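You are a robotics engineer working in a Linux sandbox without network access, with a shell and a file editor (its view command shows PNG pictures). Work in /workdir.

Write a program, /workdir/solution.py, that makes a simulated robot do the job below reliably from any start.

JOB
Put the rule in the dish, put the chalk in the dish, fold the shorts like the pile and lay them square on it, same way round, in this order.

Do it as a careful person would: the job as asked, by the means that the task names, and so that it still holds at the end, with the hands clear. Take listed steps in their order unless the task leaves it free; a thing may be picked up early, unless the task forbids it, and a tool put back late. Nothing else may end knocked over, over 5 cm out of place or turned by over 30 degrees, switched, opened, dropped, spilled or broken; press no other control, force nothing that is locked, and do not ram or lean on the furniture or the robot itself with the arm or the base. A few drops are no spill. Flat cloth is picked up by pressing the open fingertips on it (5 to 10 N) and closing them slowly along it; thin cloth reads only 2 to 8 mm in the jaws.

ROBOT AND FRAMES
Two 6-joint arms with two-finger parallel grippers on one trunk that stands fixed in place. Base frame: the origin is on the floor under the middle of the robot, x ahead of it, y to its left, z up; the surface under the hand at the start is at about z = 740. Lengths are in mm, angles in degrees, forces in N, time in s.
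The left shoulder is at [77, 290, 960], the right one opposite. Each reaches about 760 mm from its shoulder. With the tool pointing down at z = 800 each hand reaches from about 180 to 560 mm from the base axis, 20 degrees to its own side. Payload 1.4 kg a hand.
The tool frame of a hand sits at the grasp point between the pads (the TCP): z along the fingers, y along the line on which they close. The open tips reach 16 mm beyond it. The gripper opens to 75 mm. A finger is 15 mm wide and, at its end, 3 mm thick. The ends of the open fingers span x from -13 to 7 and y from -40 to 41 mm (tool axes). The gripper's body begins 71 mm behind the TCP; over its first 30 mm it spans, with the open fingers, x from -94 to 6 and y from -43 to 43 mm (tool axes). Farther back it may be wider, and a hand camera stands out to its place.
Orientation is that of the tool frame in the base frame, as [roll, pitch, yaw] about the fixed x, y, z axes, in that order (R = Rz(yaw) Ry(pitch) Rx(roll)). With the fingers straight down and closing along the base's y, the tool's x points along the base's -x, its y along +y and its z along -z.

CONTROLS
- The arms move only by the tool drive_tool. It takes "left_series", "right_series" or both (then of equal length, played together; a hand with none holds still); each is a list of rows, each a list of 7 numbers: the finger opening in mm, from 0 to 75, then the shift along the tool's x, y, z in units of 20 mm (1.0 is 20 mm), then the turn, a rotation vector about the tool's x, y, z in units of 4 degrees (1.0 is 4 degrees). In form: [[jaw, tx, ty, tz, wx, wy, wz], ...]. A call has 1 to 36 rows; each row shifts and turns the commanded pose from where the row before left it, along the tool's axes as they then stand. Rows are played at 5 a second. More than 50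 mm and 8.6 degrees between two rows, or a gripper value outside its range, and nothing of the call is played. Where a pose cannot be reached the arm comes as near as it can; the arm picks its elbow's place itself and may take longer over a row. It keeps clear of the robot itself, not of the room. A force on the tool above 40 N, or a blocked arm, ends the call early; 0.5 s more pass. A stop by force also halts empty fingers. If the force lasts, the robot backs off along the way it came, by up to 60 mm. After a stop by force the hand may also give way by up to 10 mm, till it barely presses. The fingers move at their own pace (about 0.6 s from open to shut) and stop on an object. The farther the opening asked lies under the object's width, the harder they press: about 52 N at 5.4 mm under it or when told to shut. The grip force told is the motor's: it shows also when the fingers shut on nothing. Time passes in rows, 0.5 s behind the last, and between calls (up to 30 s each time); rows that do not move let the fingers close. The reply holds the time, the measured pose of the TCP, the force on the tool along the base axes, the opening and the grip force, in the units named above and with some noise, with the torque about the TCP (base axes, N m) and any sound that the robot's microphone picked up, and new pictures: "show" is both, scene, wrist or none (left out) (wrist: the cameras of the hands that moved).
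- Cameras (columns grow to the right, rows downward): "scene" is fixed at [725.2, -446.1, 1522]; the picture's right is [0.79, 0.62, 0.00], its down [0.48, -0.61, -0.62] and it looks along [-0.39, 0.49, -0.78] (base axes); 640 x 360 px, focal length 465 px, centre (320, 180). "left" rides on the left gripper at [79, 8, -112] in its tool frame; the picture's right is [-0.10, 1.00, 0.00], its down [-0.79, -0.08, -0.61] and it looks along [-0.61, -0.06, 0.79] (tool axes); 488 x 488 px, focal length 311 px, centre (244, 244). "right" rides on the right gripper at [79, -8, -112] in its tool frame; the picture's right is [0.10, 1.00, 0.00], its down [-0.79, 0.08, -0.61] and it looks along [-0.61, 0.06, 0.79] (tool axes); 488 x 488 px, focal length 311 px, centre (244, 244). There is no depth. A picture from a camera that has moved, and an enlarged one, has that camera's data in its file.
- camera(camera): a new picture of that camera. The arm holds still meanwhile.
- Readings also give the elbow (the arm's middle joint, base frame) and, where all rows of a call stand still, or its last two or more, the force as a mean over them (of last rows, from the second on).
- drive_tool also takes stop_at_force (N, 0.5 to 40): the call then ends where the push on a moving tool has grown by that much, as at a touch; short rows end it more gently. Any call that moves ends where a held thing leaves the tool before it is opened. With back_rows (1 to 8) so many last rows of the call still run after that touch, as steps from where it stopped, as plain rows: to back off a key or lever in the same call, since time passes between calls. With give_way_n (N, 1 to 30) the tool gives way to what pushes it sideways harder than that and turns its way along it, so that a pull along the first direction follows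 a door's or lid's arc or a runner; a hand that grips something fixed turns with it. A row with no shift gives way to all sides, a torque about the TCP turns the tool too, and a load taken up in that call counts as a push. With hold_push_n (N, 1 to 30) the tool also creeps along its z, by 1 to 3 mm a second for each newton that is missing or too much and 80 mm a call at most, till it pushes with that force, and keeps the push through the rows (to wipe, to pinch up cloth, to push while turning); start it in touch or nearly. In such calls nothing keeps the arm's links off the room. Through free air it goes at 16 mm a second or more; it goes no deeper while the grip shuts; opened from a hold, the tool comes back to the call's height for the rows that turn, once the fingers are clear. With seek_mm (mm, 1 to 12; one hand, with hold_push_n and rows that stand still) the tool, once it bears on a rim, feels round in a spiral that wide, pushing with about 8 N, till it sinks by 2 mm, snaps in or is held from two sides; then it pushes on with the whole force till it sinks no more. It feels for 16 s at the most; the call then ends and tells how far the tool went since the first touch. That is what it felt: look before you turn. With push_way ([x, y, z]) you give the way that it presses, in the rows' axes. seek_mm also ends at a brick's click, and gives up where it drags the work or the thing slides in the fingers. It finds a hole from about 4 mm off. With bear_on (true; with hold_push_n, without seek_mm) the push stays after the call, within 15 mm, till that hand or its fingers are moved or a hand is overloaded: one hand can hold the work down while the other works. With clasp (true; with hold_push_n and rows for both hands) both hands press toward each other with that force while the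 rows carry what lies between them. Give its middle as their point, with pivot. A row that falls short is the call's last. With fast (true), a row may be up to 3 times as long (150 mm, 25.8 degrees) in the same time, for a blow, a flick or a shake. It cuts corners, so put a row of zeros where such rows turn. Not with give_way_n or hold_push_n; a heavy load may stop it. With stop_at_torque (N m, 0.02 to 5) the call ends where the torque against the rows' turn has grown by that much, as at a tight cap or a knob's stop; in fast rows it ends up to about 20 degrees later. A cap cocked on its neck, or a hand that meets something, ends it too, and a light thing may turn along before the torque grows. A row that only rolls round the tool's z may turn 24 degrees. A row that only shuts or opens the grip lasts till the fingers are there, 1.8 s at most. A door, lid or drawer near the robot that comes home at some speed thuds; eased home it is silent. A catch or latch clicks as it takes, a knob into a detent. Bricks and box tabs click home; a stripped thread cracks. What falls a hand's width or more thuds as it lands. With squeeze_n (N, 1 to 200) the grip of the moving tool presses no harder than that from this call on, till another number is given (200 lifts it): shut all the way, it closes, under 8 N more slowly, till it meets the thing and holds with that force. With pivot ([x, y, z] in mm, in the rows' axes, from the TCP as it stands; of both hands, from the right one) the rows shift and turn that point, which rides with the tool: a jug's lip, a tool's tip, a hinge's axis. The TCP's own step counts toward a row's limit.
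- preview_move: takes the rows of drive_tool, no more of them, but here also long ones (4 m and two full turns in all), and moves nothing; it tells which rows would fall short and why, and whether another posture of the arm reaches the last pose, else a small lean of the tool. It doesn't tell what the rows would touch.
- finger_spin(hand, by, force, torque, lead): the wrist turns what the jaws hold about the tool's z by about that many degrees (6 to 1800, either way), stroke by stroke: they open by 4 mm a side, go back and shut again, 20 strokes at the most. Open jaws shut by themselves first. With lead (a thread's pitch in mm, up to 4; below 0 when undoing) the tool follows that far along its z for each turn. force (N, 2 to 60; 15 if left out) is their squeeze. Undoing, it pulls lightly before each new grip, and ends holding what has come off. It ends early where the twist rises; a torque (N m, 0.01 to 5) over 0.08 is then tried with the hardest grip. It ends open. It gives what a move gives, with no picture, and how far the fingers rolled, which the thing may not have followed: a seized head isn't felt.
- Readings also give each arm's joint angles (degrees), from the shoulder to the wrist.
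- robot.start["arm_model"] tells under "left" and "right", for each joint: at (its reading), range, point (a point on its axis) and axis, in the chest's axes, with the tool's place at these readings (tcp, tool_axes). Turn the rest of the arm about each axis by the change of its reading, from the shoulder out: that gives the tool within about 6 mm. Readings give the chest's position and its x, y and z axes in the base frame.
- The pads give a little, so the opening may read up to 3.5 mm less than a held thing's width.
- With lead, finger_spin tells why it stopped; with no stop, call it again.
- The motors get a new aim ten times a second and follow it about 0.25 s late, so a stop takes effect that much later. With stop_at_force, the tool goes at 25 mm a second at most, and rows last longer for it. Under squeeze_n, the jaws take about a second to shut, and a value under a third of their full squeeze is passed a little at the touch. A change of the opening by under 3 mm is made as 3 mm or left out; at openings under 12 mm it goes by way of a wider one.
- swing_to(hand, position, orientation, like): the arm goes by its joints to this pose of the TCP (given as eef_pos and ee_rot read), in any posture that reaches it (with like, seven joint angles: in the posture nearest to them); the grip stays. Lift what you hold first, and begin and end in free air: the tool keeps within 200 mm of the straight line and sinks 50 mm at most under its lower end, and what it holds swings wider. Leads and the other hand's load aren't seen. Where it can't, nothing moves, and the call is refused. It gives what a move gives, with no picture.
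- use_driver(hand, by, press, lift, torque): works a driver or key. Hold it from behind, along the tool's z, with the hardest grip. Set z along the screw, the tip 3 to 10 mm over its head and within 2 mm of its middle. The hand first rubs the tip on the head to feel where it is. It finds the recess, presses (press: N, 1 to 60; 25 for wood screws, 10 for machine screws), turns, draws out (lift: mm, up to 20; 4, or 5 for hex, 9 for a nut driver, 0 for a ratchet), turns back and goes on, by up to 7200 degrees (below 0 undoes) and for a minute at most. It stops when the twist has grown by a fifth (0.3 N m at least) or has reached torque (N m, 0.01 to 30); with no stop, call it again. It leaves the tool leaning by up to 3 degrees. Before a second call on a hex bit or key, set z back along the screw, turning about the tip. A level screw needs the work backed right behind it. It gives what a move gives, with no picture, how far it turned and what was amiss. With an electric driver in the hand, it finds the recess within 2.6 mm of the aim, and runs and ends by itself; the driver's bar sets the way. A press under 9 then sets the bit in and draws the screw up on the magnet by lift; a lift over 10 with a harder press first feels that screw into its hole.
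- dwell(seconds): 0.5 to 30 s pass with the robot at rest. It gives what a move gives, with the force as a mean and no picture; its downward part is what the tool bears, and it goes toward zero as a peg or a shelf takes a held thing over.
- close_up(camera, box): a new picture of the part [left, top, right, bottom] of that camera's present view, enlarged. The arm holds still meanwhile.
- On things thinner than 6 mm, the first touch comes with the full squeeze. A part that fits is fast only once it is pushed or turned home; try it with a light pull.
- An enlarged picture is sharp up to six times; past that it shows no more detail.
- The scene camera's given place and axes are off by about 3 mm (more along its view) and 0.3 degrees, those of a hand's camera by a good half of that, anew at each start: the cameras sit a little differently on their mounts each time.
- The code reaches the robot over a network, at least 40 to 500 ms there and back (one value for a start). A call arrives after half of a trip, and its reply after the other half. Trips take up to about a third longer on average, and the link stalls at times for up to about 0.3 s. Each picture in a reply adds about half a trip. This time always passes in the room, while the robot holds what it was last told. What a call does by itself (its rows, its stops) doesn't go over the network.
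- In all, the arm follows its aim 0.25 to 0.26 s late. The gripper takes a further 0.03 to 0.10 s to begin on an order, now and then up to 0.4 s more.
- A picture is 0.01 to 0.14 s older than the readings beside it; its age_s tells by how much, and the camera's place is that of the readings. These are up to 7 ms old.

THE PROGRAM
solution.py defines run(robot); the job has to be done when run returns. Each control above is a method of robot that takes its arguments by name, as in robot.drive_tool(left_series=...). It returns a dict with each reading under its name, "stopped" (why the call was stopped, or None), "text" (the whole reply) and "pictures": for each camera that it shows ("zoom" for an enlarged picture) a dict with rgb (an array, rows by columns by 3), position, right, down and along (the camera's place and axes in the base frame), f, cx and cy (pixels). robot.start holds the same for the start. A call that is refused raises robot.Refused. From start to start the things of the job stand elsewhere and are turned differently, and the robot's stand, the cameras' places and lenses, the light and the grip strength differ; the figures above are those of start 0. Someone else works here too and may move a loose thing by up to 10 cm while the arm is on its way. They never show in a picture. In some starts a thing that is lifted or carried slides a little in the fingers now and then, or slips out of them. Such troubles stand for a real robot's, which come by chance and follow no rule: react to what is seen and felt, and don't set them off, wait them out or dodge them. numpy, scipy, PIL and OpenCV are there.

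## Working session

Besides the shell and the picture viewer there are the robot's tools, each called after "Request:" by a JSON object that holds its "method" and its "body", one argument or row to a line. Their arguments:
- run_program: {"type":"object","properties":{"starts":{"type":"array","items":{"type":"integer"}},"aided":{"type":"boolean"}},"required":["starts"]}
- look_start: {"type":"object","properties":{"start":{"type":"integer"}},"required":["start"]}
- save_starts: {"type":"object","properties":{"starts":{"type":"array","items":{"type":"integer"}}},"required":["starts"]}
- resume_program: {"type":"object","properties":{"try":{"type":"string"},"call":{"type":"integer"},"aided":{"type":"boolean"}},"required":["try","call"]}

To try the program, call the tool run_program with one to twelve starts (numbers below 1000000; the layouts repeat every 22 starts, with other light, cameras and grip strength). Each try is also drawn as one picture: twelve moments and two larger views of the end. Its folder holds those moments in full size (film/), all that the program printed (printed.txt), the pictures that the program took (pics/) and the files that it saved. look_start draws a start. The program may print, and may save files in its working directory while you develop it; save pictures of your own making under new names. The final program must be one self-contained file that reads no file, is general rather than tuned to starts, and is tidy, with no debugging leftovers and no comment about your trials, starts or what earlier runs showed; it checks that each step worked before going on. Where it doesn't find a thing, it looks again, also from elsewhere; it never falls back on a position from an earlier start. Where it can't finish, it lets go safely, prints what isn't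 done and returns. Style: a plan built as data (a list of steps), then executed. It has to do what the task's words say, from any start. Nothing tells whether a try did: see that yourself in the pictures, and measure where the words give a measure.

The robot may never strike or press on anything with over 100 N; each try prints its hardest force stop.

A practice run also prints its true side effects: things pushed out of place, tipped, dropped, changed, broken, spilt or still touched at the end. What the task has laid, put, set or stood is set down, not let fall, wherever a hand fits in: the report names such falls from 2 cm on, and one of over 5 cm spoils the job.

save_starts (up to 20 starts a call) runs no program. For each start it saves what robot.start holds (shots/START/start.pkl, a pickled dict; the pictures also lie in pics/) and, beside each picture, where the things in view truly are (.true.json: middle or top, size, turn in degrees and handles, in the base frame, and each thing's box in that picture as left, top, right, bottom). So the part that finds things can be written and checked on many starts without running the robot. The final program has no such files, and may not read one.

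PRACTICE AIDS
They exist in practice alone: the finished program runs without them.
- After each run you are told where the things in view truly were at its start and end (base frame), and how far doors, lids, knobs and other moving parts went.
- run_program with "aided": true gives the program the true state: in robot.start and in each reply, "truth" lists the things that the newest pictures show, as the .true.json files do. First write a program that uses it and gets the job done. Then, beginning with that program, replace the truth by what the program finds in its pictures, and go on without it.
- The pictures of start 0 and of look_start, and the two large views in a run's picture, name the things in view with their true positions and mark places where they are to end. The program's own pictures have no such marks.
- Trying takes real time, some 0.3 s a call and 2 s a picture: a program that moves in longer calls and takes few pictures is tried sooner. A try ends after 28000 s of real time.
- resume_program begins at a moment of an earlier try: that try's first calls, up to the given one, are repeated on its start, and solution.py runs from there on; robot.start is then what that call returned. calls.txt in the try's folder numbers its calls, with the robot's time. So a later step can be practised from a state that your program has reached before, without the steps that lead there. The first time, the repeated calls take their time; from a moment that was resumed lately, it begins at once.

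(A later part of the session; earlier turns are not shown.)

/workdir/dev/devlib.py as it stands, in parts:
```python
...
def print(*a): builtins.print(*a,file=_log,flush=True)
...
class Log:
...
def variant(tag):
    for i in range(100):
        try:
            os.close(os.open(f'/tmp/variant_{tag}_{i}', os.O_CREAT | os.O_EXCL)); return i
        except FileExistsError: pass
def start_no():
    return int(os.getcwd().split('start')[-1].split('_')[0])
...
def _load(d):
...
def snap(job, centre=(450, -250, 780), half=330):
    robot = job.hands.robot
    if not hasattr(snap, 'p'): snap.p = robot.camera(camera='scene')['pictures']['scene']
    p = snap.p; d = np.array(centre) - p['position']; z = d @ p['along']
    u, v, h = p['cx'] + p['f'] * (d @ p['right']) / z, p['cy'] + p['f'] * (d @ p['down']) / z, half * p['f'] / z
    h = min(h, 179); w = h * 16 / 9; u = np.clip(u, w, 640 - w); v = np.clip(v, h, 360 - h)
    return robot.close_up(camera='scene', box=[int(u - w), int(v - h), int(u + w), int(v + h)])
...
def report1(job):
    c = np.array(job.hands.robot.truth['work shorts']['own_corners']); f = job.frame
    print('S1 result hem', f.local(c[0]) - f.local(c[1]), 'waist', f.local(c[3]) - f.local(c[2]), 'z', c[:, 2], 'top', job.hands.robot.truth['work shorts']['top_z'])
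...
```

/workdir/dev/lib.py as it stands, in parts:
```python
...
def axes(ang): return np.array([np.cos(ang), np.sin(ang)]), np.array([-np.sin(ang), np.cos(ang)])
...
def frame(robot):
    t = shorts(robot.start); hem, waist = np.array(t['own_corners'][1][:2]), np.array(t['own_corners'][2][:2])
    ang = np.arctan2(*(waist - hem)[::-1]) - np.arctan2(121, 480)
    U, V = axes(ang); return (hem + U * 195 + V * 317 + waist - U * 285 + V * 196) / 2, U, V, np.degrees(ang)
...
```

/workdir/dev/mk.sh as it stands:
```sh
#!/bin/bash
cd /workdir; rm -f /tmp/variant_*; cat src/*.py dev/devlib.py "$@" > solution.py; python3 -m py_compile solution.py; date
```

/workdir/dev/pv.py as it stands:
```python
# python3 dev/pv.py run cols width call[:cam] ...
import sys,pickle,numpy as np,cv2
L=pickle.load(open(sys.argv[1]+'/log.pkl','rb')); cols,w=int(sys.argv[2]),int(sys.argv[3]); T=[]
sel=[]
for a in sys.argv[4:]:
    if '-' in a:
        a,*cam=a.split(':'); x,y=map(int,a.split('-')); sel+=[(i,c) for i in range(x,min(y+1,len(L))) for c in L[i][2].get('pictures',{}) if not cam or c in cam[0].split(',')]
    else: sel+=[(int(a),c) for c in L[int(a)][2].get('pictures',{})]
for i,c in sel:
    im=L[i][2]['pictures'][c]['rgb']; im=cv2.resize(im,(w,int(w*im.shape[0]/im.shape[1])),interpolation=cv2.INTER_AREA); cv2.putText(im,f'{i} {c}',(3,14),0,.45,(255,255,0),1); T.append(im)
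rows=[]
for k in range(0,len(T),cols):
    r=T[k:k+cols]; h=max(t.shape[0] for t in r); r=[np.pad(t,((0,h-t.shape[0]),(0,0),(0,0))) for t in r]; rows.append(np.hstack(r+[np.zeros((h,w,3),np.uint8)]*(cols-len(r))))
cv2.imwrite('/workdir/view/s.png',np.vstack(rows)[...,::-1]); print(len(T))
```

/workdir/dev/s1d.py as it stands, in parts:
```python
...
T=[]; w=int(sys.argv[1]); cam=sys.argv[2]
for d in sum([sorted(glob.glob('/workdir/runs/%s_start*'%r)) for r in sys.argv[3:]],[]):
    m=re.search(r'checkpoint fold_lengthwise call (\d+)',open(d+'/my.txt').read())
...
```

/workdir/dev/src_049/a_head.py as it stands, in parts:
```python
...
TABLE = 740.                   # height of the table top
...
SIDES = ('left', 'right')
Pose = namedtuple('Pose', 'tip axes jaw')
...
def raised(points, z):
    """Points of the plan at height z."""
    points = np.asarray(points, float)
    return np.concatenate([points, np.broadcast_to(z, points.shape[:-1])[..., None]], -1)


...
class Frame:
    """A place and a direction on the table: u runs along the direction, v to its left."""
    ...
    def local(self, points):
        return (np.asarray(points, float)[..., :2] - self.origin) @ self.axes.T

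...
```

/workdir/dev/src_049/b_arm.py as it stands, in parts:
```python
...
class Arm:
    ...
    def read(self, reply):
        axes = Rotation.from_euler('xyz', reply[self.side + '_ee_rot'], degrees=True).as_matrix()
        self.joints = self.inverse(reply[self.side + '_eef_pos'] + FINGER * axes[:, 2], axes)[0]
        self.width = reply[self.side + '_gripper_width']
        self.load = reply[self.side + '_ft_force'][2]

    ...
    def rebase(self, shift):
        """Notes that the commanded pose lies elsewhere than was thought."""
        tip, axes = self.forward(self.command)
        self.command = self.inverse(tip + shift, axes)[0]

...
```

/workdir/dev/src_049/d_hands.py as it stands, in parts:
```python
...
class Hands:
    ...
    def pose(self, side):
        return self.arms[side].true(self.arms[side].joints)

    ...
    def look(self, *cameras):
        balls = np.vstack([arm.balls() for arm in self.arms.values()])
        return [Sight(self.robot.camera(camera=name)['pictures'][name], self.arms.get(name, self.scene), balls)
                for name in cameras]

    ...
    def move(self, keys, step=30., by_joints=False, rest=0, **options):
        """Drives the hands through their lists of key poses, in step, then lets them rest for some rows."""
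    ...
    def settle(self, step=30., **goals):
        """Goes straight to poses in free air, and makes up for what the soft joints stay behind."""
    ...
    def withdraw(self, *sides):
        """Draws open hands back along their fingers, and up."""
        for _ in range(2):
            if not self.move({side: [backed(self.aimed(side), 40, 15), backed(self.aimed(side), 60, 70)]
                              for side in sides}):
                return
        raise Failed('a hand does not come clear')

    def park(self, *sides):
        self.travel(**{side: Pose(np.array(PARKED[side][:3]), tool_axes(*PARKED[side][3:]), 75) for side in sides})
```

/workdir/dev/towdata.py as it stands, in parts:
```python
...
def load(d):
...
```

View /workdir/view/s.png

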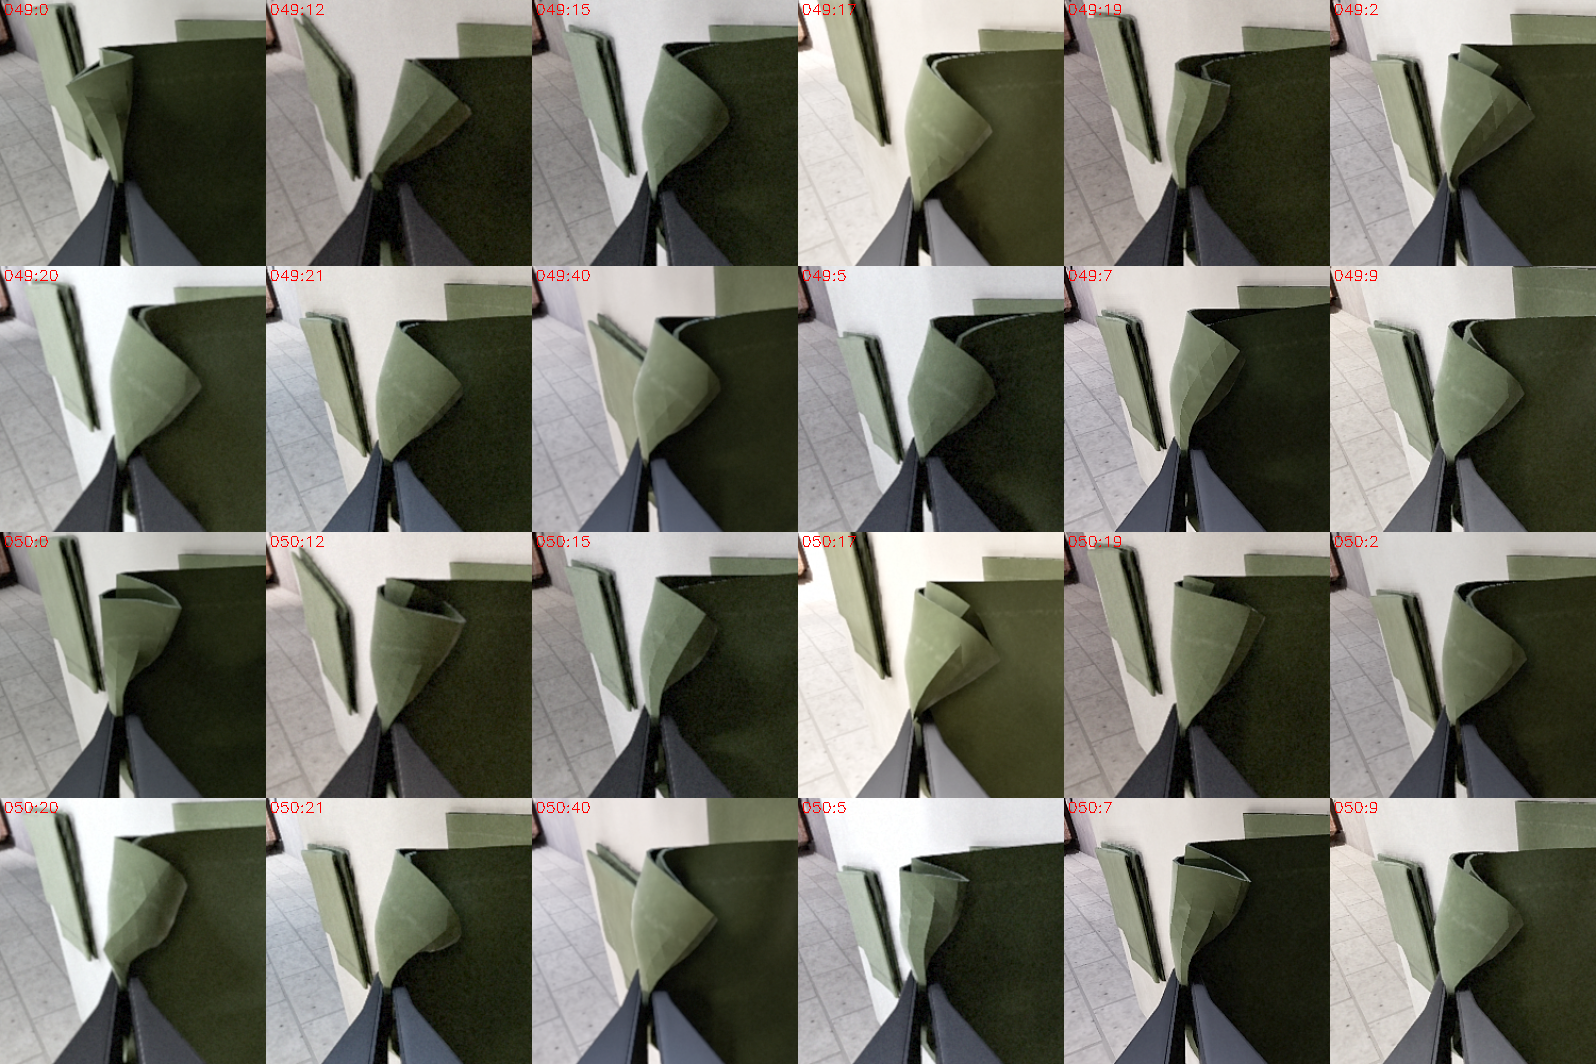

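```bash
cd /workdir && cat > dev/e26.py <<'E'
def make_job(robot):
    import glob, re
    c = robot.start['clock']; d = f'/workdir/runs/{RUN}_start{start_no()}'
    f = max((f for f in glob.glob(d + '/state_*.pkl') if int(f.split('_')[-1][:-4]) / 10 < c), key=lambda f: int(f.split('_')[-1][:-4]))
    n, dd, truth = pickle.load(open(f, 'rb')); job = _load(dd); _job[0] = job
    L = pickle.load(open(d + '/log.pkl', 'rb')); k = min(range(len(L)), key=lambda i: abs(L[i][2].get('clock', -9) - c) + (L[i][0] != 'drive_tool'))
    job.hands.robot = Log(robot, k); job.hands.robot.truth = {**truth, **job.hands.robot.truth}
    for s, a in job.hands.arms.items():
        a.read(robot.start); a.command = a.joints; p, q = L[k][2]['true_tips'][s]; a.rebase(q - p)
        job.hands.jaws[s] = [x[1][s + '_series'][-1][0] for x in L[:k + 1] if s + '_series' in x[1]][-1]
    m = [m for m in re.findall(r'track (\d+) F\(.*?\) -> F\((\S+) (\S+) (\S+)\)', open(d + '/my.txt').read()) if int(m[0]) <= k][-1]
    job.frame = Frame([float(m[1]), float(m[2])], float(m[3])); print('resumed', k, job.frame); return job
RUN = '050'
def body(job):
    hands = job.hands; v = variant('s%d' % start_no()); H, out, watch = VARS[v % len(VARS)]; print('variant', H, out, watch)
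    landing = {s: hands.pose(s) for s in SIDES}
    def see():
        if watch: hands.look(*SIDES); snap(job, (480, -270, 750), 130)
        print([(job.frame.local(hands.pose(s).tip), round(hands.pose(s).tip[2] - TABLE)) for s in SIDES])
    see()
    opened = {side: Pose(raised(pose.tip[:2], TABLE + H + 15 * abs(pose.axes[2, 1])), pose.axes, 30) for side, pose in landing.items()}
    hands.settle(**opened); see()
    for o, up in ((25, 0), (50, 0), (out, 0), (out + 10, 30)) if watch else ((out, 0), (out + 10, 30)):
        hands.move({side: [pose._replace(tip=pose.tip + raised(-o * job.frame.v, up))] for side, pose in opened.items()}, 12.); see()
    hands.withdraw(*SIDES); hands.park(*SIDES); snap(job, (480, -170, 750), 200); report1(job)
VARS = [(26, 70, 1), (18, 70, 0), (12, 70, 0)]
E
dev/mk.sh dev/e24.py dev/e26.py
```

```text
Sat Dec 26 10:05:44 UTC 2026
```

Request:
{"method": "resume_program", "body": {
  "try": "050_start17",
  "call": 141,
  "aided": true
}}

```text
start 17: the program ran to its end; ended at 271 s after 28 calls; force stops 0; side effects: none; picture: runs/051_start17/film.png
truly, at the start (base frame, mm): rule middle [414.0, 109.0, 751.0], turned -93.0 degrees; crew dish top [276.0, 115.0, 744.0], turned -97.0 degrees; chalk middle [483.0, 79.0, 751.0], turned -121.0 degrees; work shorts middle [418.0, -310.0, 743.0], its own corners (two of the hem, then the upper outer ends) [[209.0, 27.0, 746.0], [153.0, -605.0, 746.0], [641.0, -528.0, 747.0], [675.0, -137.0, 751.0]], the middle of its top edge [659.0, -331.0, 742.0], 100% lying open; dish middle [276.0, 115.0, 754.0], turned -97.0 degrees
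truly, at the end (base frame, mm): rule middle [273.0, 94.0, 755.0], turned -5.0 degrees; crew dish top [276.0, 115.0, 744.0], turned -97.0 degrees; chalk middle [284.0, 139.0, 755.0], turned 174.0 degrees; work shorts middle [506.0, -145.0, 746.0], its own corners (two of the hem, then the upper outer ends) [[273.0, -252.0, 756.0], [267.0, -315.0, 742.0], [746.0, -194.0, 743.0], [740.0, -203.0, 767.0]], the middle of its top edge [743.0, -11.0, 759.0], 51% lying open; folded shorts middle [354.0, -804.0, 764.0], turned -93.0 degrees; folded shorts middle [333.0, -800.0, 748.0], turned -96.0 degrees; dish middle [276.0, 115.0, 754.0], turned -97.0 degrees
```

```bash
cd /workdir && cat runs/051_start17/my.txt; python3 dev/pv.py runs/051_start17 6 266 1-28
```

```text
resumed 141 F(449.0 -1.1 -0.4)
variant 26 70 1
[(array([-137.1, -249.5]), 16), (array([ 225.6, -166.8]), 17)]
[(array([-138.8, -249.6]), 38), (array([ 226.5, -166.3]), 30)]
[(array([-140.1, -275.7]), 47), (array([ 225.5, -192. ]), 30)]
[(array([-140.6, -301. ]), 47), (array([ 223.6, -217. ]), 29)]
[(array([-140.3, -320.8]), 48), (array([ 223.2, -236.5]), 28)]
[(array([-140.9, -329.5]), 69), (array([ 228.8, -245.6]), 62)]
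S1 result hem [ 5.6 63. ] waist [-5.9 -9. ] z [756. 742. 743. 767.] top 771.0
20
```

View /workdir/view/s.png

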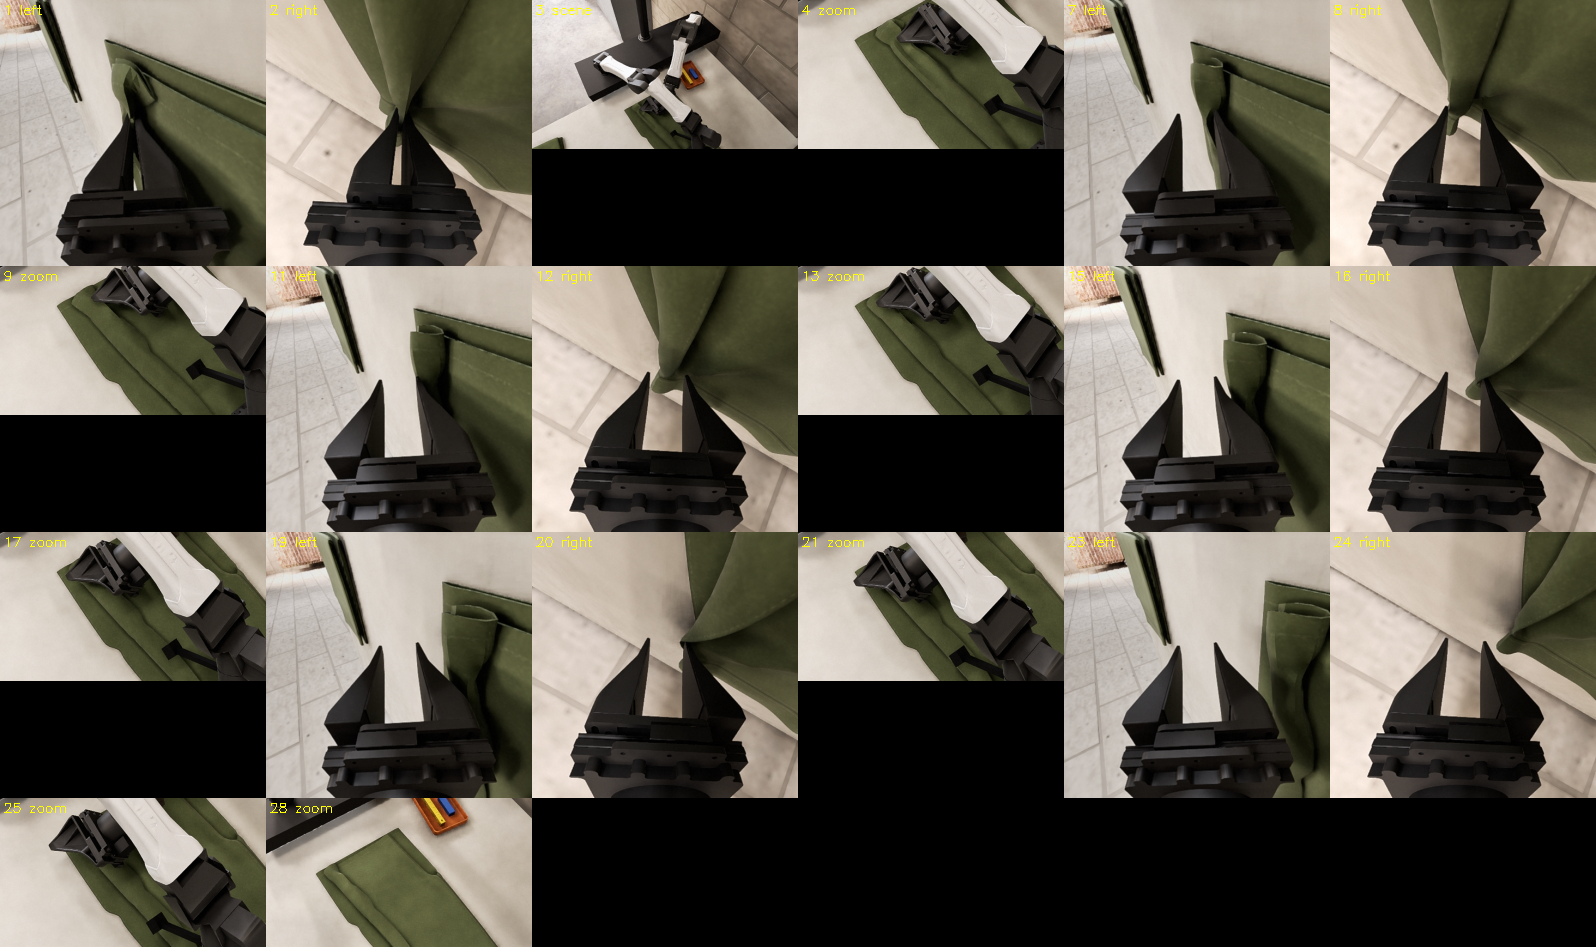

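Request:
{"method": "resume_program", "body": {
  "try": "050_start17",
  "call": 141,
  "aided": true
}}

```text
start 17: the program ran to its end; ended at 263 s after 8 calls; force stops 0; side effects: none; picture: runs/052_start17/film.png
truly, at the start (base frame, mm): rule middle [414.0, 109.0, 751.0], turned -93.0 degrees; crew dish top [276.0, 115.0, 744.0], turned -97.0 degrees; chalk middle [483.0, 79.0, 751.0], turned -121.0 degrees; work shorts middle [418.0, -310.0, 743.0], its own corners (two of the hem, then the upper outer ends) [[209.0, 27.0, 746.0], [153.0, -605.0, 746.0], [641.0, -528.0, 747.0], [675.0, -137.0, 751.0]], the middle of its top edge [659.0, -331.0, 742.0], 100% lying open; dish middle [276.0, 115.0, 754.0], turned -97.0 degrees
truly, at the end (base frame, mm): rule middle [273.0, 94.0, 755.0], turned -5.0 degrees; crew dish top [276.0, 115.0, 744.0], turned -97.0 degrees; chalk middle [284.0, 139.0, 755.0], turned 174.0 degrees; work shorts middle [507.0, -148.0, 745.0], its own corners (two of the hem, then the upper outer ends) [[288.0, -335.0, 761.0], [267.0, -316.0, 742.0], [746.0, -194.0, 743.0], [741.0, -204.0, 765.0]], the middle of its top edge [743.0, -10.0, 758.0], 52% lying open; folded shorts middle [354.0, -804.0, 764.0], turned -93.0 degrees; folded shorts middle [333.0, -800.0, 748.0], turned -96.0 degrees; dish middle [276.0, 115.0, 754.0], turned -97.0 degrees
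```

Request:
{"method": "resume_program", "body": {
  "try": "050_start17",
  "call": 141,
  "aided": true
}}

```text
start 17: the program ran to its end; ended at 262 s after 7 calls; force stops 0; side effects: none; picture: runs/053_start17/film.png
truly, at the start (base frame, mm): rule middle [414.0, 109.0, 751.0], turned -93.0 degrees; crew dish top [276.0, 115.0, 744.0], turned -97.0 degrees; chalk middle [483.0, 79.0, 751.0], turned -121.0 degrees; work shorts middle [418.0, -310.0, 743.0], its own corners (two of the hem, then the upper outer ends) [[209.0, 27.0, 746.0], [153.0, -605.0, 746.0], [641.0, -528.0, 747.0], [675.0, -137.0, 751.0]], the middle of its top edge [659.0, -331.0, 742.0], 100% lying open; dish middle [276.0, 115.0, 754.0], turned -97.0 degrees
truly, at the end (base frame, mm): rule middle [273.0, 94.0, 755.0], turned -5.0 degrees; crew dish top [276.0, 115.0, 744.0], turned -97.0 degrees; chalk middle [284.0, 139.0, 755.0], turned 174.0 degrees; work shorts middle [512.0, -174.0, 745.0], its own corners (two of the hem, then the upper outer ends) [[272.0, -332.0, 755.0], [254.0, -306.0, 742.0], [738.0, -260.0, 744.0], [731.0, -267.0, 768.0]], the middle of its top edge [767.0, -79.0, 759.0], 51% lying open; folded shorts middle [354.0, -804.0, 764.0], turned -93.0 degrees; folded shorts middle [333.0, -800.0, 748.0], turned -96.0 degrees; dish middle [276.0, 115.0, 754.0], turned -97.0 degrees
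```

```bash
cd /workdir; cat runs/05[23]_start17/my.txt; cat > dev/last.py <<'E'
import sys,pickle,glob,numpy as np,cv2
T=[]; w=int(sys.argv[1])
for d in sum([sorted(glob.glob('/workdir/runs/%s_start*'%r)) for r in sys.argv[2:]],[]):
    L=pickle.load(open(d+'/log.pkl','rb')); i=[i for i in range(len(L)) if L[i][2].get('pictures')][-1]
    im=list(L[i][2]['pictures'].values())[0]['rgb']; im=cv2.resize(im,(w,int(w*im.shape[0]/im.shape[1])),interpolation=cv2.INTER_AREA)
    cv2.putText(im,d.split('/')[-1].replace('_start',':'),(3,14),0,.5,(255,255,0),1); T.append(im)
cols=min(1600//w,len(T)); T+=[T[0]*0]*(-len(T)%cols)
cv2.imwrite('/workdir/view/s.png',np.vstack([np.hstack(T[k:k+cols]) for k in range(0,len(T),cols)])[...,::-1])
E
python3 dev/last.py 530 051 052 053
```

```text
resumed 141 F(449.0 -1.1 -0.4)
variant 18 70 0
[(array([-137.1, -249.5]), 16), (array([ 225.6, -166.8]), 17)]
[(array([-138.4, -249.6]), 30), (array([ 227.5, -166.4]), 23)]
[(array([-140.9, -320.2]), 38), (array([ 224.6, -236.1]), 21)]
[(array([-140.9, -329.1]), 61), (array([ 228.8, -245.5]), 54)]
S1 result hem [ 21.1 -18.9] waist [ -4.9 -10. ] z [761. 742. 743. 765.] top 766.0
resumed 141 F(449.0 -1.1 -0.4)
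variant 12 70 0
[(array([-137.1, -249.5]), 16), (array([ 225.6, -166.8]), 17)]
[(array([-140.5, -250.9]), 24), (array([ 228.2, -166.2]), 15)]
[(array([-143.4, -321.9]), 33), (array([ 228.6, -232.3]), 15)]
[(array([-143.9, -329.2]), 53), (array([ 229.4, -245.3]), 44)]
S1 result hem [ 18.2 -25.9] waist [-7. -7.] z [755. 742. 744. 768.] top 768.0
```

View /workdir/view/s.png

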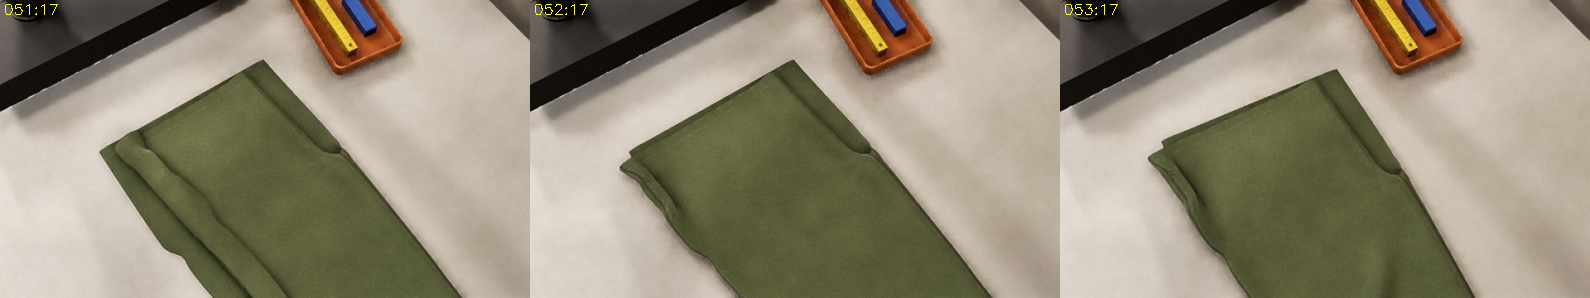

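```bash
cd /workdir && grep -A70 "checkpoint make_way" runs/049_start12/my.txt | cut -c1-250; python3 - <<'E'
import pickle
L=pickle.load(open('runs/049_start12/log.pkl','rb')); print([(i,list(c[2]['pictures'])) for i,c in enumerate(L) if c[2].get('pictures')][-40:])
E
```

```text
== checkpoint make_way call 227 clock 347.7 real 622
S2 result F(726.0 -35.0 3.2) corners [[-277, -269], [-70, -274], [1, 14], [-267, 15]] own [[-118, -293], [-70, -274], [0, -162], [-10, -197]] top 787.0
fold_across F(706.1 -18.2 0.9) (F(601.5 -708.3 -17.2), np.float64(270.6699512048277), np.float64(772.8956435903373))
== checkpoint fold_across call 246 clock 391.4 real 881
   track 249 F(706.1 -18.2 47.7) -> F(712.3 -21.8 48.1) sd [1.5 2.3 0.7] z 748.2 truth [[-291, -143], [-244, -163], [-115, -134], [-147, -151], [-1, -19]]
   tow 249 grip [-249.7 -251.6] to go 805 angle 9.3 end -2.0
   track 253 F(689.6 -44.1 54.5) -> F(678.0 -38.9 56.4) sd [1.  1.8 0.7] z 746.4 truth [[-290, -152], [-240, -170], [-113, -135], [-144, -153], [-5, -15]]
   tow 253 grip [-250.1 -252.4] to go 747 angle 17.8 end -2.0
   track 257 F(661.5 -67.7 63.0) -> F(651.9 -63.0 67.9) sd [0.9 1.6 0.7] z 750.1 truth [[-300, -135], [-252, -155], [-123, -126], [-155, -143], [-10, -11]]
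   tow 257 grip [-255.5 -248.7] to go 693 angle 28.1 end -2.0
   track 261 F(633.1 -115.5 72.3) -> F(614.4 -119.4 74.7) sd [0.8 1.6 0.7] z 751.3 truth [[-284, -153], [-235, -171], [-108, -134], [-139, -153], [-1, -12]]
   tow 261 grip [-254.2 -248.2] to go 618 angle 35.4 end -2.0
   track 265 F(610.1 -168.9 79.7) -> F(596.7 -171.3 83.1) sd [0.8 1.5 0.7] z 749.7 truth [[-296, -145], [-247, -164], [-117, -129], [-149, -148], [-9, -10]]
   tow 265 grip [-255.3 -246.9] to go 552 angle 40.1 end -2.0
   track 269 F(603.5 -227.8 84.1) -> F(585.2 -245.0 88.5) sd [1.7 2.4 0.8] z 749.2 truth [[-297, -141], [-245, -161], [-113, -130], [-144, -148], [-3, -11]]
   tow 269 grip [-255.3 -246.9] to go 490 angle 41.9 end -2.0
   track 273 F(594.3 -299.8 85.9) -> F(593.6 -311.7 86.7) sd [1.9 2.8 0.9] z 749.6 truth [[-311, -140], [-251, -162], [-119, -130], [-151, -149], [-10, -12]]
   tow 273 grip [-255.3 -246.9] to go 429 angle 39.2 end -2.0
   track 277 F(604.6 -357.5 83.2) -> F(606.1 -380.2 83.5) sd [2.6 3.4 1.1] z 751.2 truth [[-310, -135], [-244, -160], [-110, -130], [-142, -149], [0, -12]]
   tow 277 grip [-255.3 -246.9] to go 375 angle 33.7 end -2.0
   track 281 F(617.6 -415.6 77.7) -> F(605.7 -420.3 76.7) sd [2.3 3.  1.1] z 748.7 truth [[-319, -153], [-252, -182], [-119, -149], [-149, -168], [-10, -29]]
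   tow 281 grip [-255.3 -246.9] to go 324 angle 27.9 end -2.0
   track 285 F(626.1 -479.2 71.9) -> F(636.6 -483.7 72.9) sd [4.4 5.6 2. ] z 750.6 truth [[-311, -114], [-258, -147], [-118, -128], [-153, -144], [-6, -14]]
   tow 285 grip [-255.3 -246.9] to go 264 angle 15.2 end -2.0
   track 289 F(655.3 -543.6 59.3) -> F(654.6 -536.1 57.9) sd [4.3 6.5 2. ] z 747.5 truth [[-268, -148], [-220, -165], [-97, -130], [-140, -150], [-3, -8]]
   tow 289 grip [-255.3 -246.9] to go 210 angle 4.6 end -2.0
   track 293 F(655.8 -592.5 48.6) -> F(659.2 -593.2 49.9) sd [5.4 7.4 2.5] z 749.6 truth [[-272, -130], [-225, -150], [-110, -119], [-152, -136], [-6, -7]]
   tow 293 grip [-255.3 -246.9] to go 145 angle -6.8 end -2.0
   tow 294 grip [-255.3 -246.9] to go 86 angle -15.1 end -2.2
   tow 295 grip [-255.3 -246.9] to go 51 angle -19.2 end -2.0
lay_on_pile F(598.0 -719.5 -19.2) (F(601.5 -708.3 -17.2), np.float64(270.6699512048277), np.float64(772.8956435903373))
== checkpoint lay_on_pile call 304 clock 445.2 real 1255
   track 310 F(601.5 -708.3 -17.2) -> F(586.8 -683.8 -12.9) sd [2.9 2.4 0.5] z 786.9 truth [[-85, -282], [-43, -273], [23, -154], [2, -203], [10, -7]]
LAID corners [[-45, -256], [-17, 32], [-282, 3], [-268, -274]] own [[-86, -270], [-45, -256], [10, -132], [-7, -183], [-16, 13]] z [774, 774, 774, 785, 783] top 804.0 | seen [-21.3  19. ] 4.3 pile est [-5.   0.4] 0.8 271
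locate_on_pile F(586.8 -683.8 -12.9) (F(601.5 -708.3 -17.2), np.float64(270.6699512048277), np.float64(772.8956435903373))
== checkpoint locate_on_pile call 313 clock 455.2 real 1264
check_dish F(586.8 -683.8 -12.9) (F(601.5 -708.3 -17.2), np.float64(270.6699512048277), np.float64(772.8956435903373))
== checkpoint check_dish call 324 clock 465.2 real 1275
[(219, ['right']), (221, ['right']), (223, ['right']), (225, ['right']), (245, ['zoom']), (248, ['left']), (249, ['scene']), (252, ['left']), (253, ['scene']), (256, ['left']), (257, ['scene']), (260, ['left']), (261, ['scene']), (264, ['left']), (265, ['scene']), (268, ['left']), (269, ['scene']), (272, ['left']), (273, ['scene']), (276, ['left']), (277, ['scene']), (280, ['left']), (281, ['scene']), (284, ['left']), (285, ['scene']), (288, ['left']), (289, ['scene']), (292, ['left']), (293, ['scene']), (303, ['zoom']), (306, ['right']), (308, ['right']), (310, ['right']), (312, ['right']), (315, ['left']), (316, ['scene']), (318, ['left']), (319, ['scene']), (321, ['left']), (322, ['scene'])]
```

```bash
cd /workdir && cat > dev/t43.py <<'E'
import sys,glob,re,numpy as np
R=[]
for d in sorted(sum([glob.glob('/workdir/runs/%s_start*'%a) for a in sys.argv[1:]],[]),key=lambda d:(d.split('/')[-1][:3],int(d.split('start')[-1]))):
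    txt=open(d+'/my.txt').read(); m=re.search(r'LAID corners (\[\[.*?\]\]) own (\[\[.*?\]\])',txt)
    if not m: continue
    C,O=(np.array(eval(m[i]),float) for i in (1,2)); P=np.r_[C,O]
    sp=C[np.argmax(C@[-1,1])]; out=C[np.argmax(C@[-1,-1])]; nk=C[np.argmax(C@[1,1])]
    h=lambda v: np.degrees(np.arctan2(v[1],v[0]))
    a_sp,a_w,a_c=h(nk-sp),h(O[4]-O[2])-90,h(sp-out)-90
    best=None
    for a in np.radians(np.arange(-15,15,.2)):
        Q=P@np.array([[np.cos(a),-np.sin(a)],[np.sin(a),np.cos(a)]]); s=np.ptp(Q,axis=0)
        if best is None or s.prod()<best[0]: best=(s.prod(),np.degrees(a),s)
    mid=(P.max(0)+P.min(0))/2-[-139,-158.5]
    print(d.split('/')[-1],'spine %.1f waist %.1f crease %.1f | rect %.1f size %d %d | mid %d %d'%(a_sp,a_w,a_c,best[1],*(best[2]-[278,317]),*mid), C.astype(int).tolist())
    R.append([a_sp,a_w,a_c,best[1],*(best[2]-[278,317]),*mid])
print(np.mean(R,0).round(1),np.std(R,0).round(1))
E
python3 dev/t43.py 049 050; grep -h -o '"name": "folded shorts".*' -r start0/pics/*.json | head -3; ls shots | head -3; python3 - <<'E'
import pickle
L=pickle.load(open('runs/049_start0/log.pkl','rb'))
T={}
for c in L:
    for t in c[2].get('truth',[]): T[(t['name'],round(t['centre'][2]/10) if t['name'].startswith('folded') else 0)]=t
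for k,t in T.items():
    if 'shorts' in k[0]: print(t)
E
```

```text
049_start0 spine 0.2 waist 1.6 crease -4.3 | rect -4.2 size 0 -3 | mid -3 0 [[-285, -271], [-79, -313], [-4, -4], [-265, -5]]
049_start2 spine 5.1 waist 6.0 crease 0.2 | rect 0.2 size 6 0 | mid 2 12 [[-278, -286], [-61, -284], [-11, 13], [-279, -11]]
049_start5 spine -1.9 waist -1.8 crease -2.1 | rect -2.0 size -7 -8 | mid 7 -2 [[-271, -275], [-75, -318], [8, -12], [-261, -3]]
049_start7 spine -3.7 waist -3.5 crease -4.1 | rect -4.0 size -10 -4 | mid 10 -5 [[-271, -281], [-76, -326], [14, -19], [-251, -2]]
049_start9 spine 3.2 waist 3.0 crease 1.1 | rect 1.2 size -1 -21 | mid 5 6 [[-268, -283], [-59, -301], [-4, -4], [-273, -19]]
049_start12 spine 6.2 waist 10.2 crease 2.9 | rect 3.0 size 7 -19 | mid 3 37 [[-45, -256], [-17, 32], [-282, 3], [-268, -274]]
049_start15 spine -1.5 waist 0.3 crease -2.1 | rect -2.0 size -2 -10 | mid 1 5 [[-277, -271], [-72, -309], [0, -5], [-267, 2]]
049_start17 spine -2.1 waist -3.0 crease -7.0 | rect -7.0 size 2 -22 | mid -5 -1 [[-85, -308], [6, -22], [-262, -12], [-294, -272]]
049_start19 spine 1.3 waist 1.6 crease -4.2 | rect -4.2 size 2 -6 | mid 0 5 [[-283, -267], [-74, -306], [-1, 0], [-264, -6]]
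049_start20 spine -2.4 waist -0.9 crease -1.7 | rect -1.8 size -9 -9 | mid 8 -1 [[-267, -280], [-70, -317], [6, -14], [-259, -3]]
049_start21 spine -3.9 waist -4.6 crease -8.8 | rect -8.8 size 2 -10 | mid 0 -2 [[-88, -317], [15, -23], [-252, -5], [-292, -263]]
049_start40 spine 0.9 waist 0.9 crease 0.2 | rect 0.2 size -6 -15 | mid 5 5 [[-71, -304], [-1, -2], [-270, -6], [-269, -281]]
050_start0 spine 0.6 waist 0.3 crease -1.3 | rect -1.2 size -5 -4 | mid 9 -8 [[-267, -284], [-73, -322], [6, -11], [-261, -14]]
050_start2 spine -0.2 waist 3.2 crease -1.5 | rect -1.4 size -2 -6 | mid 12 0 [[-266, -278], [-62, -314], [3, -5], [-259, -4]]
050_start5 spine -4.2 waist -3.0 crease -5.7 | rect -5.6 size -9 -10 | mid 1 1 [[-281, -270], [-86, -316], [5, -17], [-254, 2]]
050_start7 spine -1.9 waist -3.3 crease -3.2 | rect -3.2 size -11 -11 | mid 1 0 [[-278, -270], [-80, -314], [3, -13], [-263, -4]]
050_start9 spine 7.4 waist 7.2 crease 2.6 | rect 2.6 size 0 -12 | mid 4 8 [[-265, -292], [-56, -304], [-15, 3], [-277, -31]]
050_start12 spine 9.1 waist 8.8 crease 4.1 | rect 4.2 size -10 -6 | mid 4 20 [[-63, -295], [-24, 19], [-274, -21], [-256, -275]]
050_start15 spine -2.9 waist -2.1 crease -4.3 | rect -4.2 size -9 -6 | mid -5 10 [[-90, -307], [-3, -2], [-264, 11], [-285, -269]]
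050_start17 spine 0.4 waist -0.7 crease -4.0 | rect -4.0 size -11 -14 | mid 3 5 [[-84, -302], [0, -5], [-256, -7], [-273, -251]]
050_start19 spine 7.0 waist 5.5 crease 1.7 | rect 1.8 size 5 -16 | mid 1 2 [[-274, -301], [-66, -307], [-12, -5], [-282, -38]]
050_start20 spine -3.2 waist -1.8 crease -9.5 | rect -9.4 size -5 8 | mid -2 3 [[-88, -320], [4, -5], [-243, 9], [-287, -253]]
050_start21 spine -5.8 waist -3.6 crease -10.4 | rect -10.4 size 0 -2 | mid -4 15 [[-96, -307], [8, -6], [-246, 20], [-295, -247]]
050_start40 spine 2.4 waist 2.7 crease 0.2 | rect 0.2 size -1 -21 | mid 13 2 [[-49, -304], [4, -8], [-264, -19], [-263, -278]]
[ 0.4  1.  -2.5 -2.5 -3.4 -9.8  3.   4.9] [4.  4.1 3.8 3.8 5.8 7.3 5.2 9.3]
0
1
10
{'name': 'work shorts', 'centre': [373.0, -758.0, 782.0], 'corners': [[253.0, -902.0, 783.0], [462.0, -930.0, 771.0], [515.0, -616.0, 784.0], [255.0, -636.0, 795.0]], 'top_z': 813.0, 'own_corners': [[448.0, -900.0, 773.0], [462.0, -930.0, 771.0], [532.0, -800.0, 775.0], [517.0, -811.0, 798.0]], 'lies_open': 0.31, 'neck': [514.0, -620.0, 792.0]}
{'name': 'folded shorts', 'centre': [391.0, -780.0, 764.0], 'size': [317.0, 278.0, 16.0], 'yaw': -86.0, 'tilt': 0, 'foot_top_z': [756.0, 772.0]}
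{'name': 'folded shorts', 'centre': [372.0, -780.0, 748.0], 'size': [317.0, 278.0, 16.0], 'yaw': -88.0, 'tilt': 0, 'foot_top_z': [737.0, 758.0]}
```

```bash
cd /workdir && cat > dev/t44.py <<'E'
import sys,glob,re,numpy as np
R=[]
h=lambda v: np.degrees(np.arctan2(v[1],v[0]))
for d in sorted(sum([glob.glob('/workdir/runs/%s_start*'%a) for a in sys.argv[1:]],[]),key=lambda d:(d.split('/')[-1][:3],int(d.split('start')[-1]))):
    txt=open(d+'/my.txt').read(); m=re.search(r'(?:FIRST|LAID) corners (\[\[.*?\]\]) own (\[\[.*?\]\]).* pile est \[ *(\S+) +(\S+) *\] (\S+)',txt)
    if not m: continue
    C,O=(np.array(eval(m[i]),float) for i in (1,2)); perr=float(m[5])
    sp=C[np.argmax(C@[-1,1])]; out=C[np.argmax(C@[-1,-1])]; nk=C[np.argmax(C@[1,1])]
    ang=(h(nk-sp)+h(O[4]-O[2])-90)/2
    part=txt.split('checkpoint fold_across')[1].split('checkpoint lay_on_pile')[0]
    tows=[(int(a),np.array([float(b),float(c)]),int(g),float(an),float(e)) for a,b,c,g,an,e in re.findall(r'tow (\d+) grip \[ *(\S+) +(\S+) *\] to go (\d+) angle (\S+) end (\S+)',part)]
    tr=re.findall(r'track (\d+) F\(.*?\) -> F\((\S+) (\S+) (\S+)\) sd \[(.*?)\] z \S+ truth (\[\[.*\]\])',part)
    last=tr[-1]; k=[i for i,t in enumerate(tows) if t[0]==int(last[0])][0]; slant=h(-tows[k][1])
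    T=np.array(eval(last[5])); werr=h(T[4]-T[2])-(90-slant); w0=np.median([h(np.array(eval(t[5]))[4]-np.array(eval(t[5]))[2])-(90-slant) for t in tr[:6]])
    a0=float(last[3])-slant; end=tows[-1][3]; goal=tows[-1][4]
    print('%-12s first grip %s last %s go %3d turn %5.1f lastturn %5.1f | watch err %4.1f (early %4.1f) | goal %4.1f pile err %4.1f final %4.1f miss %4.1f neck %s'%(d.split('/')[-1],tows[0][1].round(),tows[-1][1].round(),tows[k][2],end-a0,end-tows[-2][3],werr,w0,goal,perr,ang,ang-goal-perr,O[4]))
    R.append([end-a0,end-tows[-2][3],werr,w0,tows[k][2],slant,ang-goal-perr])
R=np.array(R); print(R.mean(0).round(1),R.std(0).round(1)); print(np.corrcoef(R.T)[-1].round(2))
for cols in ([0],[1],[0,2],[0,2,5],[0,1,2,3,4,5]):
    A=np.c_[np.ones(len(R)),R[:,cols]]; c=np.linalg.lstsq(A,R[:,-1],rcond=None)[0]; print(cols,c.round(2),(R[:,-1]-A@c).std().round(2))
E
python3 dev/t44.py 049 050
```

```text
049_start0   first grip [-249. -246.] last [-250. -243.] go 157 turn  -8.9 lastturn   1.6 | watch err  1.4 (early  1.0) | goal -2.2 pile err  0.1 final  0.9 miss  3.0 neck [-5. -7.]
049_start2   first grip [-254. -246.] last [-251. -248.] go 139 turn -11.4 lastturn   0.1 | watch err  2.1 (early  1.1) | goal -2.5 pile err  0.1 final  5.5 miss  7.9 neck [-11.   2.]
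049_start5   first grip [-243. -248.] last [-241. -248.] go 157 turn -10.3 lastturn   2.2 | watch err -4.3 (early  1.3) | goal -2.2 pile err -0.7 final -1.9 miss  1.0 neck [  8. -12.]
049_start7   first grip [-247. -256.] last [-248. -255.] go 136 turn  -6.3 lastturn   1.6 | watch err -2.7 (early  0.1) | goal -2.1 pile err  0.1 final -3.6 miss -1.6 neck [ 14. -19.]
049_start9   first grip [-246. -243.] last [-246. -242.] go 161 turn  -9.5 lastturn   4.6 | watch err  1.1 (early  1.7) | goal -3.0 pile err -0.2 final  3.1 miss  6.3 neck [ -3. -11.]
049_start12  first grip [-250. -252.] last [-255. -247.] go 145 turn -25.1 lastturn  -4.1 | watch err  1.2 (early  1.6) | goal -2.0 pile err  0.8 final  8.2 miss  9.4 neck [-16.  13.]
049_start15  first grip [-249. -247.] last [-248. -244.] go 134 turn  -9.3 lastturn  -1.3 | watch err  0.2 (early  1.1) | goal -2.0 pile err  0.1 final -0.6 miss  1.3 neck [  0. -10.]
049_start17  first grip [-243. -240.] last [-244. -239.] go 128 turn  -5.9 lastturn  -5.6 | watch err  1.0 (early  1.5) | goal -1.2 pile err -0.7 final -2.6 miss -0.7 neck [  6. -32.]
049_start19  first grip [-240. -239.] last [-243. -239.] go 186 turn -22.5 lastturn  -2.7 | watch err  0.4 (early  1.3) | goal -2.2 pile err -0.6 final  1.4 miss  4.2 neck [-1. -6.]
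049_start20  first grip [-245. -249.] last [-243. -248.] go 139 turn  -7.0 lastturn  -4.6 | watch err  0.3 (early  1.0) | goal -1.9 pile err -0.7 final -1.6 miss  1.0 neck [  6. -14.]
049_start21  first grip [-253. -242.] last [-254. -241.] go 156 turn -12.7 lastturn  -6.7 | watch err -1.5 (early  0.2) | goal -1.6 pile err -0.2 final -4.2 miss -2.4 neck [ 15. -23.]
049_start40  first grip [-248. -254.] last [-249. -253.] go 143 turn -20.3 lastturn  -6.3 | watch err -1.0 (early  1.4) | goal -1.9 pile err -0.4 final  0.9 miss  3.2 neck [-1. -2.]
050_start0   first grip [-255. -250.] last [-254. -246.] go 145 turn  -5.3 lastturn  -1.3 | watch err  0.6 (early  0.5) | goal  0.6 pile err  0.2 final  0.0 miss -0.8 neck [  7. -15.]
050_start2   first grip [-242. -241.] last [-246. -238.] go 136 turn -13.2 lastturn  -2.4 | watch err -1.8 (early  0.5) | goal  0.3 pile err  0.1 final  1.5 miss  1.1 neck [ 2. -9.]
050_start5   first grip [-243. -247.] last [-242. -247.] go 145 turn -12.5 lastturn  -3.0 | watch err -1.7 (early  1.3) | goal -3.9 pile err -0.7 final -3.6 miss  1.0 neck [  5. -17.]
050_start7   first grip [-243. -255.] last [-244. -254.] go 156 turn  -7.1 lastturn   4.2 | watch err -3.3 (early -1.0) | goal -4.8 pile err  0.1 final -2.6 miss  2.1 neck [  3. -13.]
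050_start9   first grip [-251. -236.] last [-253. -236.] go 163 turn  -9.1 lastturn   6.3 | watch err  1.3 (early  0.8) | goal -1.1 pile err -0.7 final  7.6 miss  9.4 neck [-16.   5.]
050_start12  first grip [-246. -239.] last [-250. -233.] go 158 turn -26.0 lastturn  -1.2 | watch err -5.9 (early -0.5) | goal  0.5 pile err  0.8 final  9.4 miss  8.1 neck [-23.  15.]
050_start15  first grip [-250. -246.] last [-251. -243.] go 134 turn -14.0 lastturn  -4.3 | watch err -0.3 (early  0.7) | goal -3.8 pile err  0.1 final -2.5 miss  1.2 neck [-3. -2.]
050_start17  first grip [-249. -238.] last [-253. -237.] go 167 turn -22.2 lastturn  -1.2 | watch err  1.0 (early  1.2) | goal -4.6 pile err -0.7 final -0.1 miss  5.2 neck [  1. -14.]
050_start19  first grip [-253. -250.] last [-253. -249.] go 150 turn  -2.4 lastturn   5.2 | watch err  1.6 (early  1.9) | goal  0.3 pile err -0.6 final  5.4 miss  5.7 neck [-11. -17.]
050_start20  first grip [-238. -243.] last [-238. -241.] go 142 turn -18.1 lastturn  -5.3 | watch err -3.6 (early -0.5) | goal -3.4 pile err -0.7 final -2.5 miss  1.6 neck [ 4. -5.]
050_start21  first grip [-251. -235.] last [-251. -236.] go 135 turn -21.4 lastturn -11.8 | watch err -4.5 (early  0.3) | goal -3.9 pile err -0.2 final -4.6 miss -0.5 neck [ 7. -5.]
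050_start40  first grip [-244. -252.] last [-246. -251.] go 137 turn -18.2 lastturn  -4.2 | watch err  0.0 (early  2.0) | goal  0.5 pile err -0.4 final  2.5 miss  2.4 neck [ 4. -8.]
[-13.3  -1.7  -0.8   0.8 147.9  44.5   2.9] [ 6.7  4.3  2.2  0.8 13.2  0.9  3.4]
[-0.33  0.45  0.33  0.24  0.42 -0.32  1.  ]
[0] [ 0.65 -0.17] 3.18
[1] [3.47 0.35] 3.02
[0, 2] [ 0.23 -0.24  0.72] 2.79
[0, 2, 5] [19.6  -0.22  0.68 -0.43] 2.77
[0, 1, 2, 3, 4, 5] [29.01 -0.49  0.78  0.59 -0.03 -0.07 -0.46] 1.47
```

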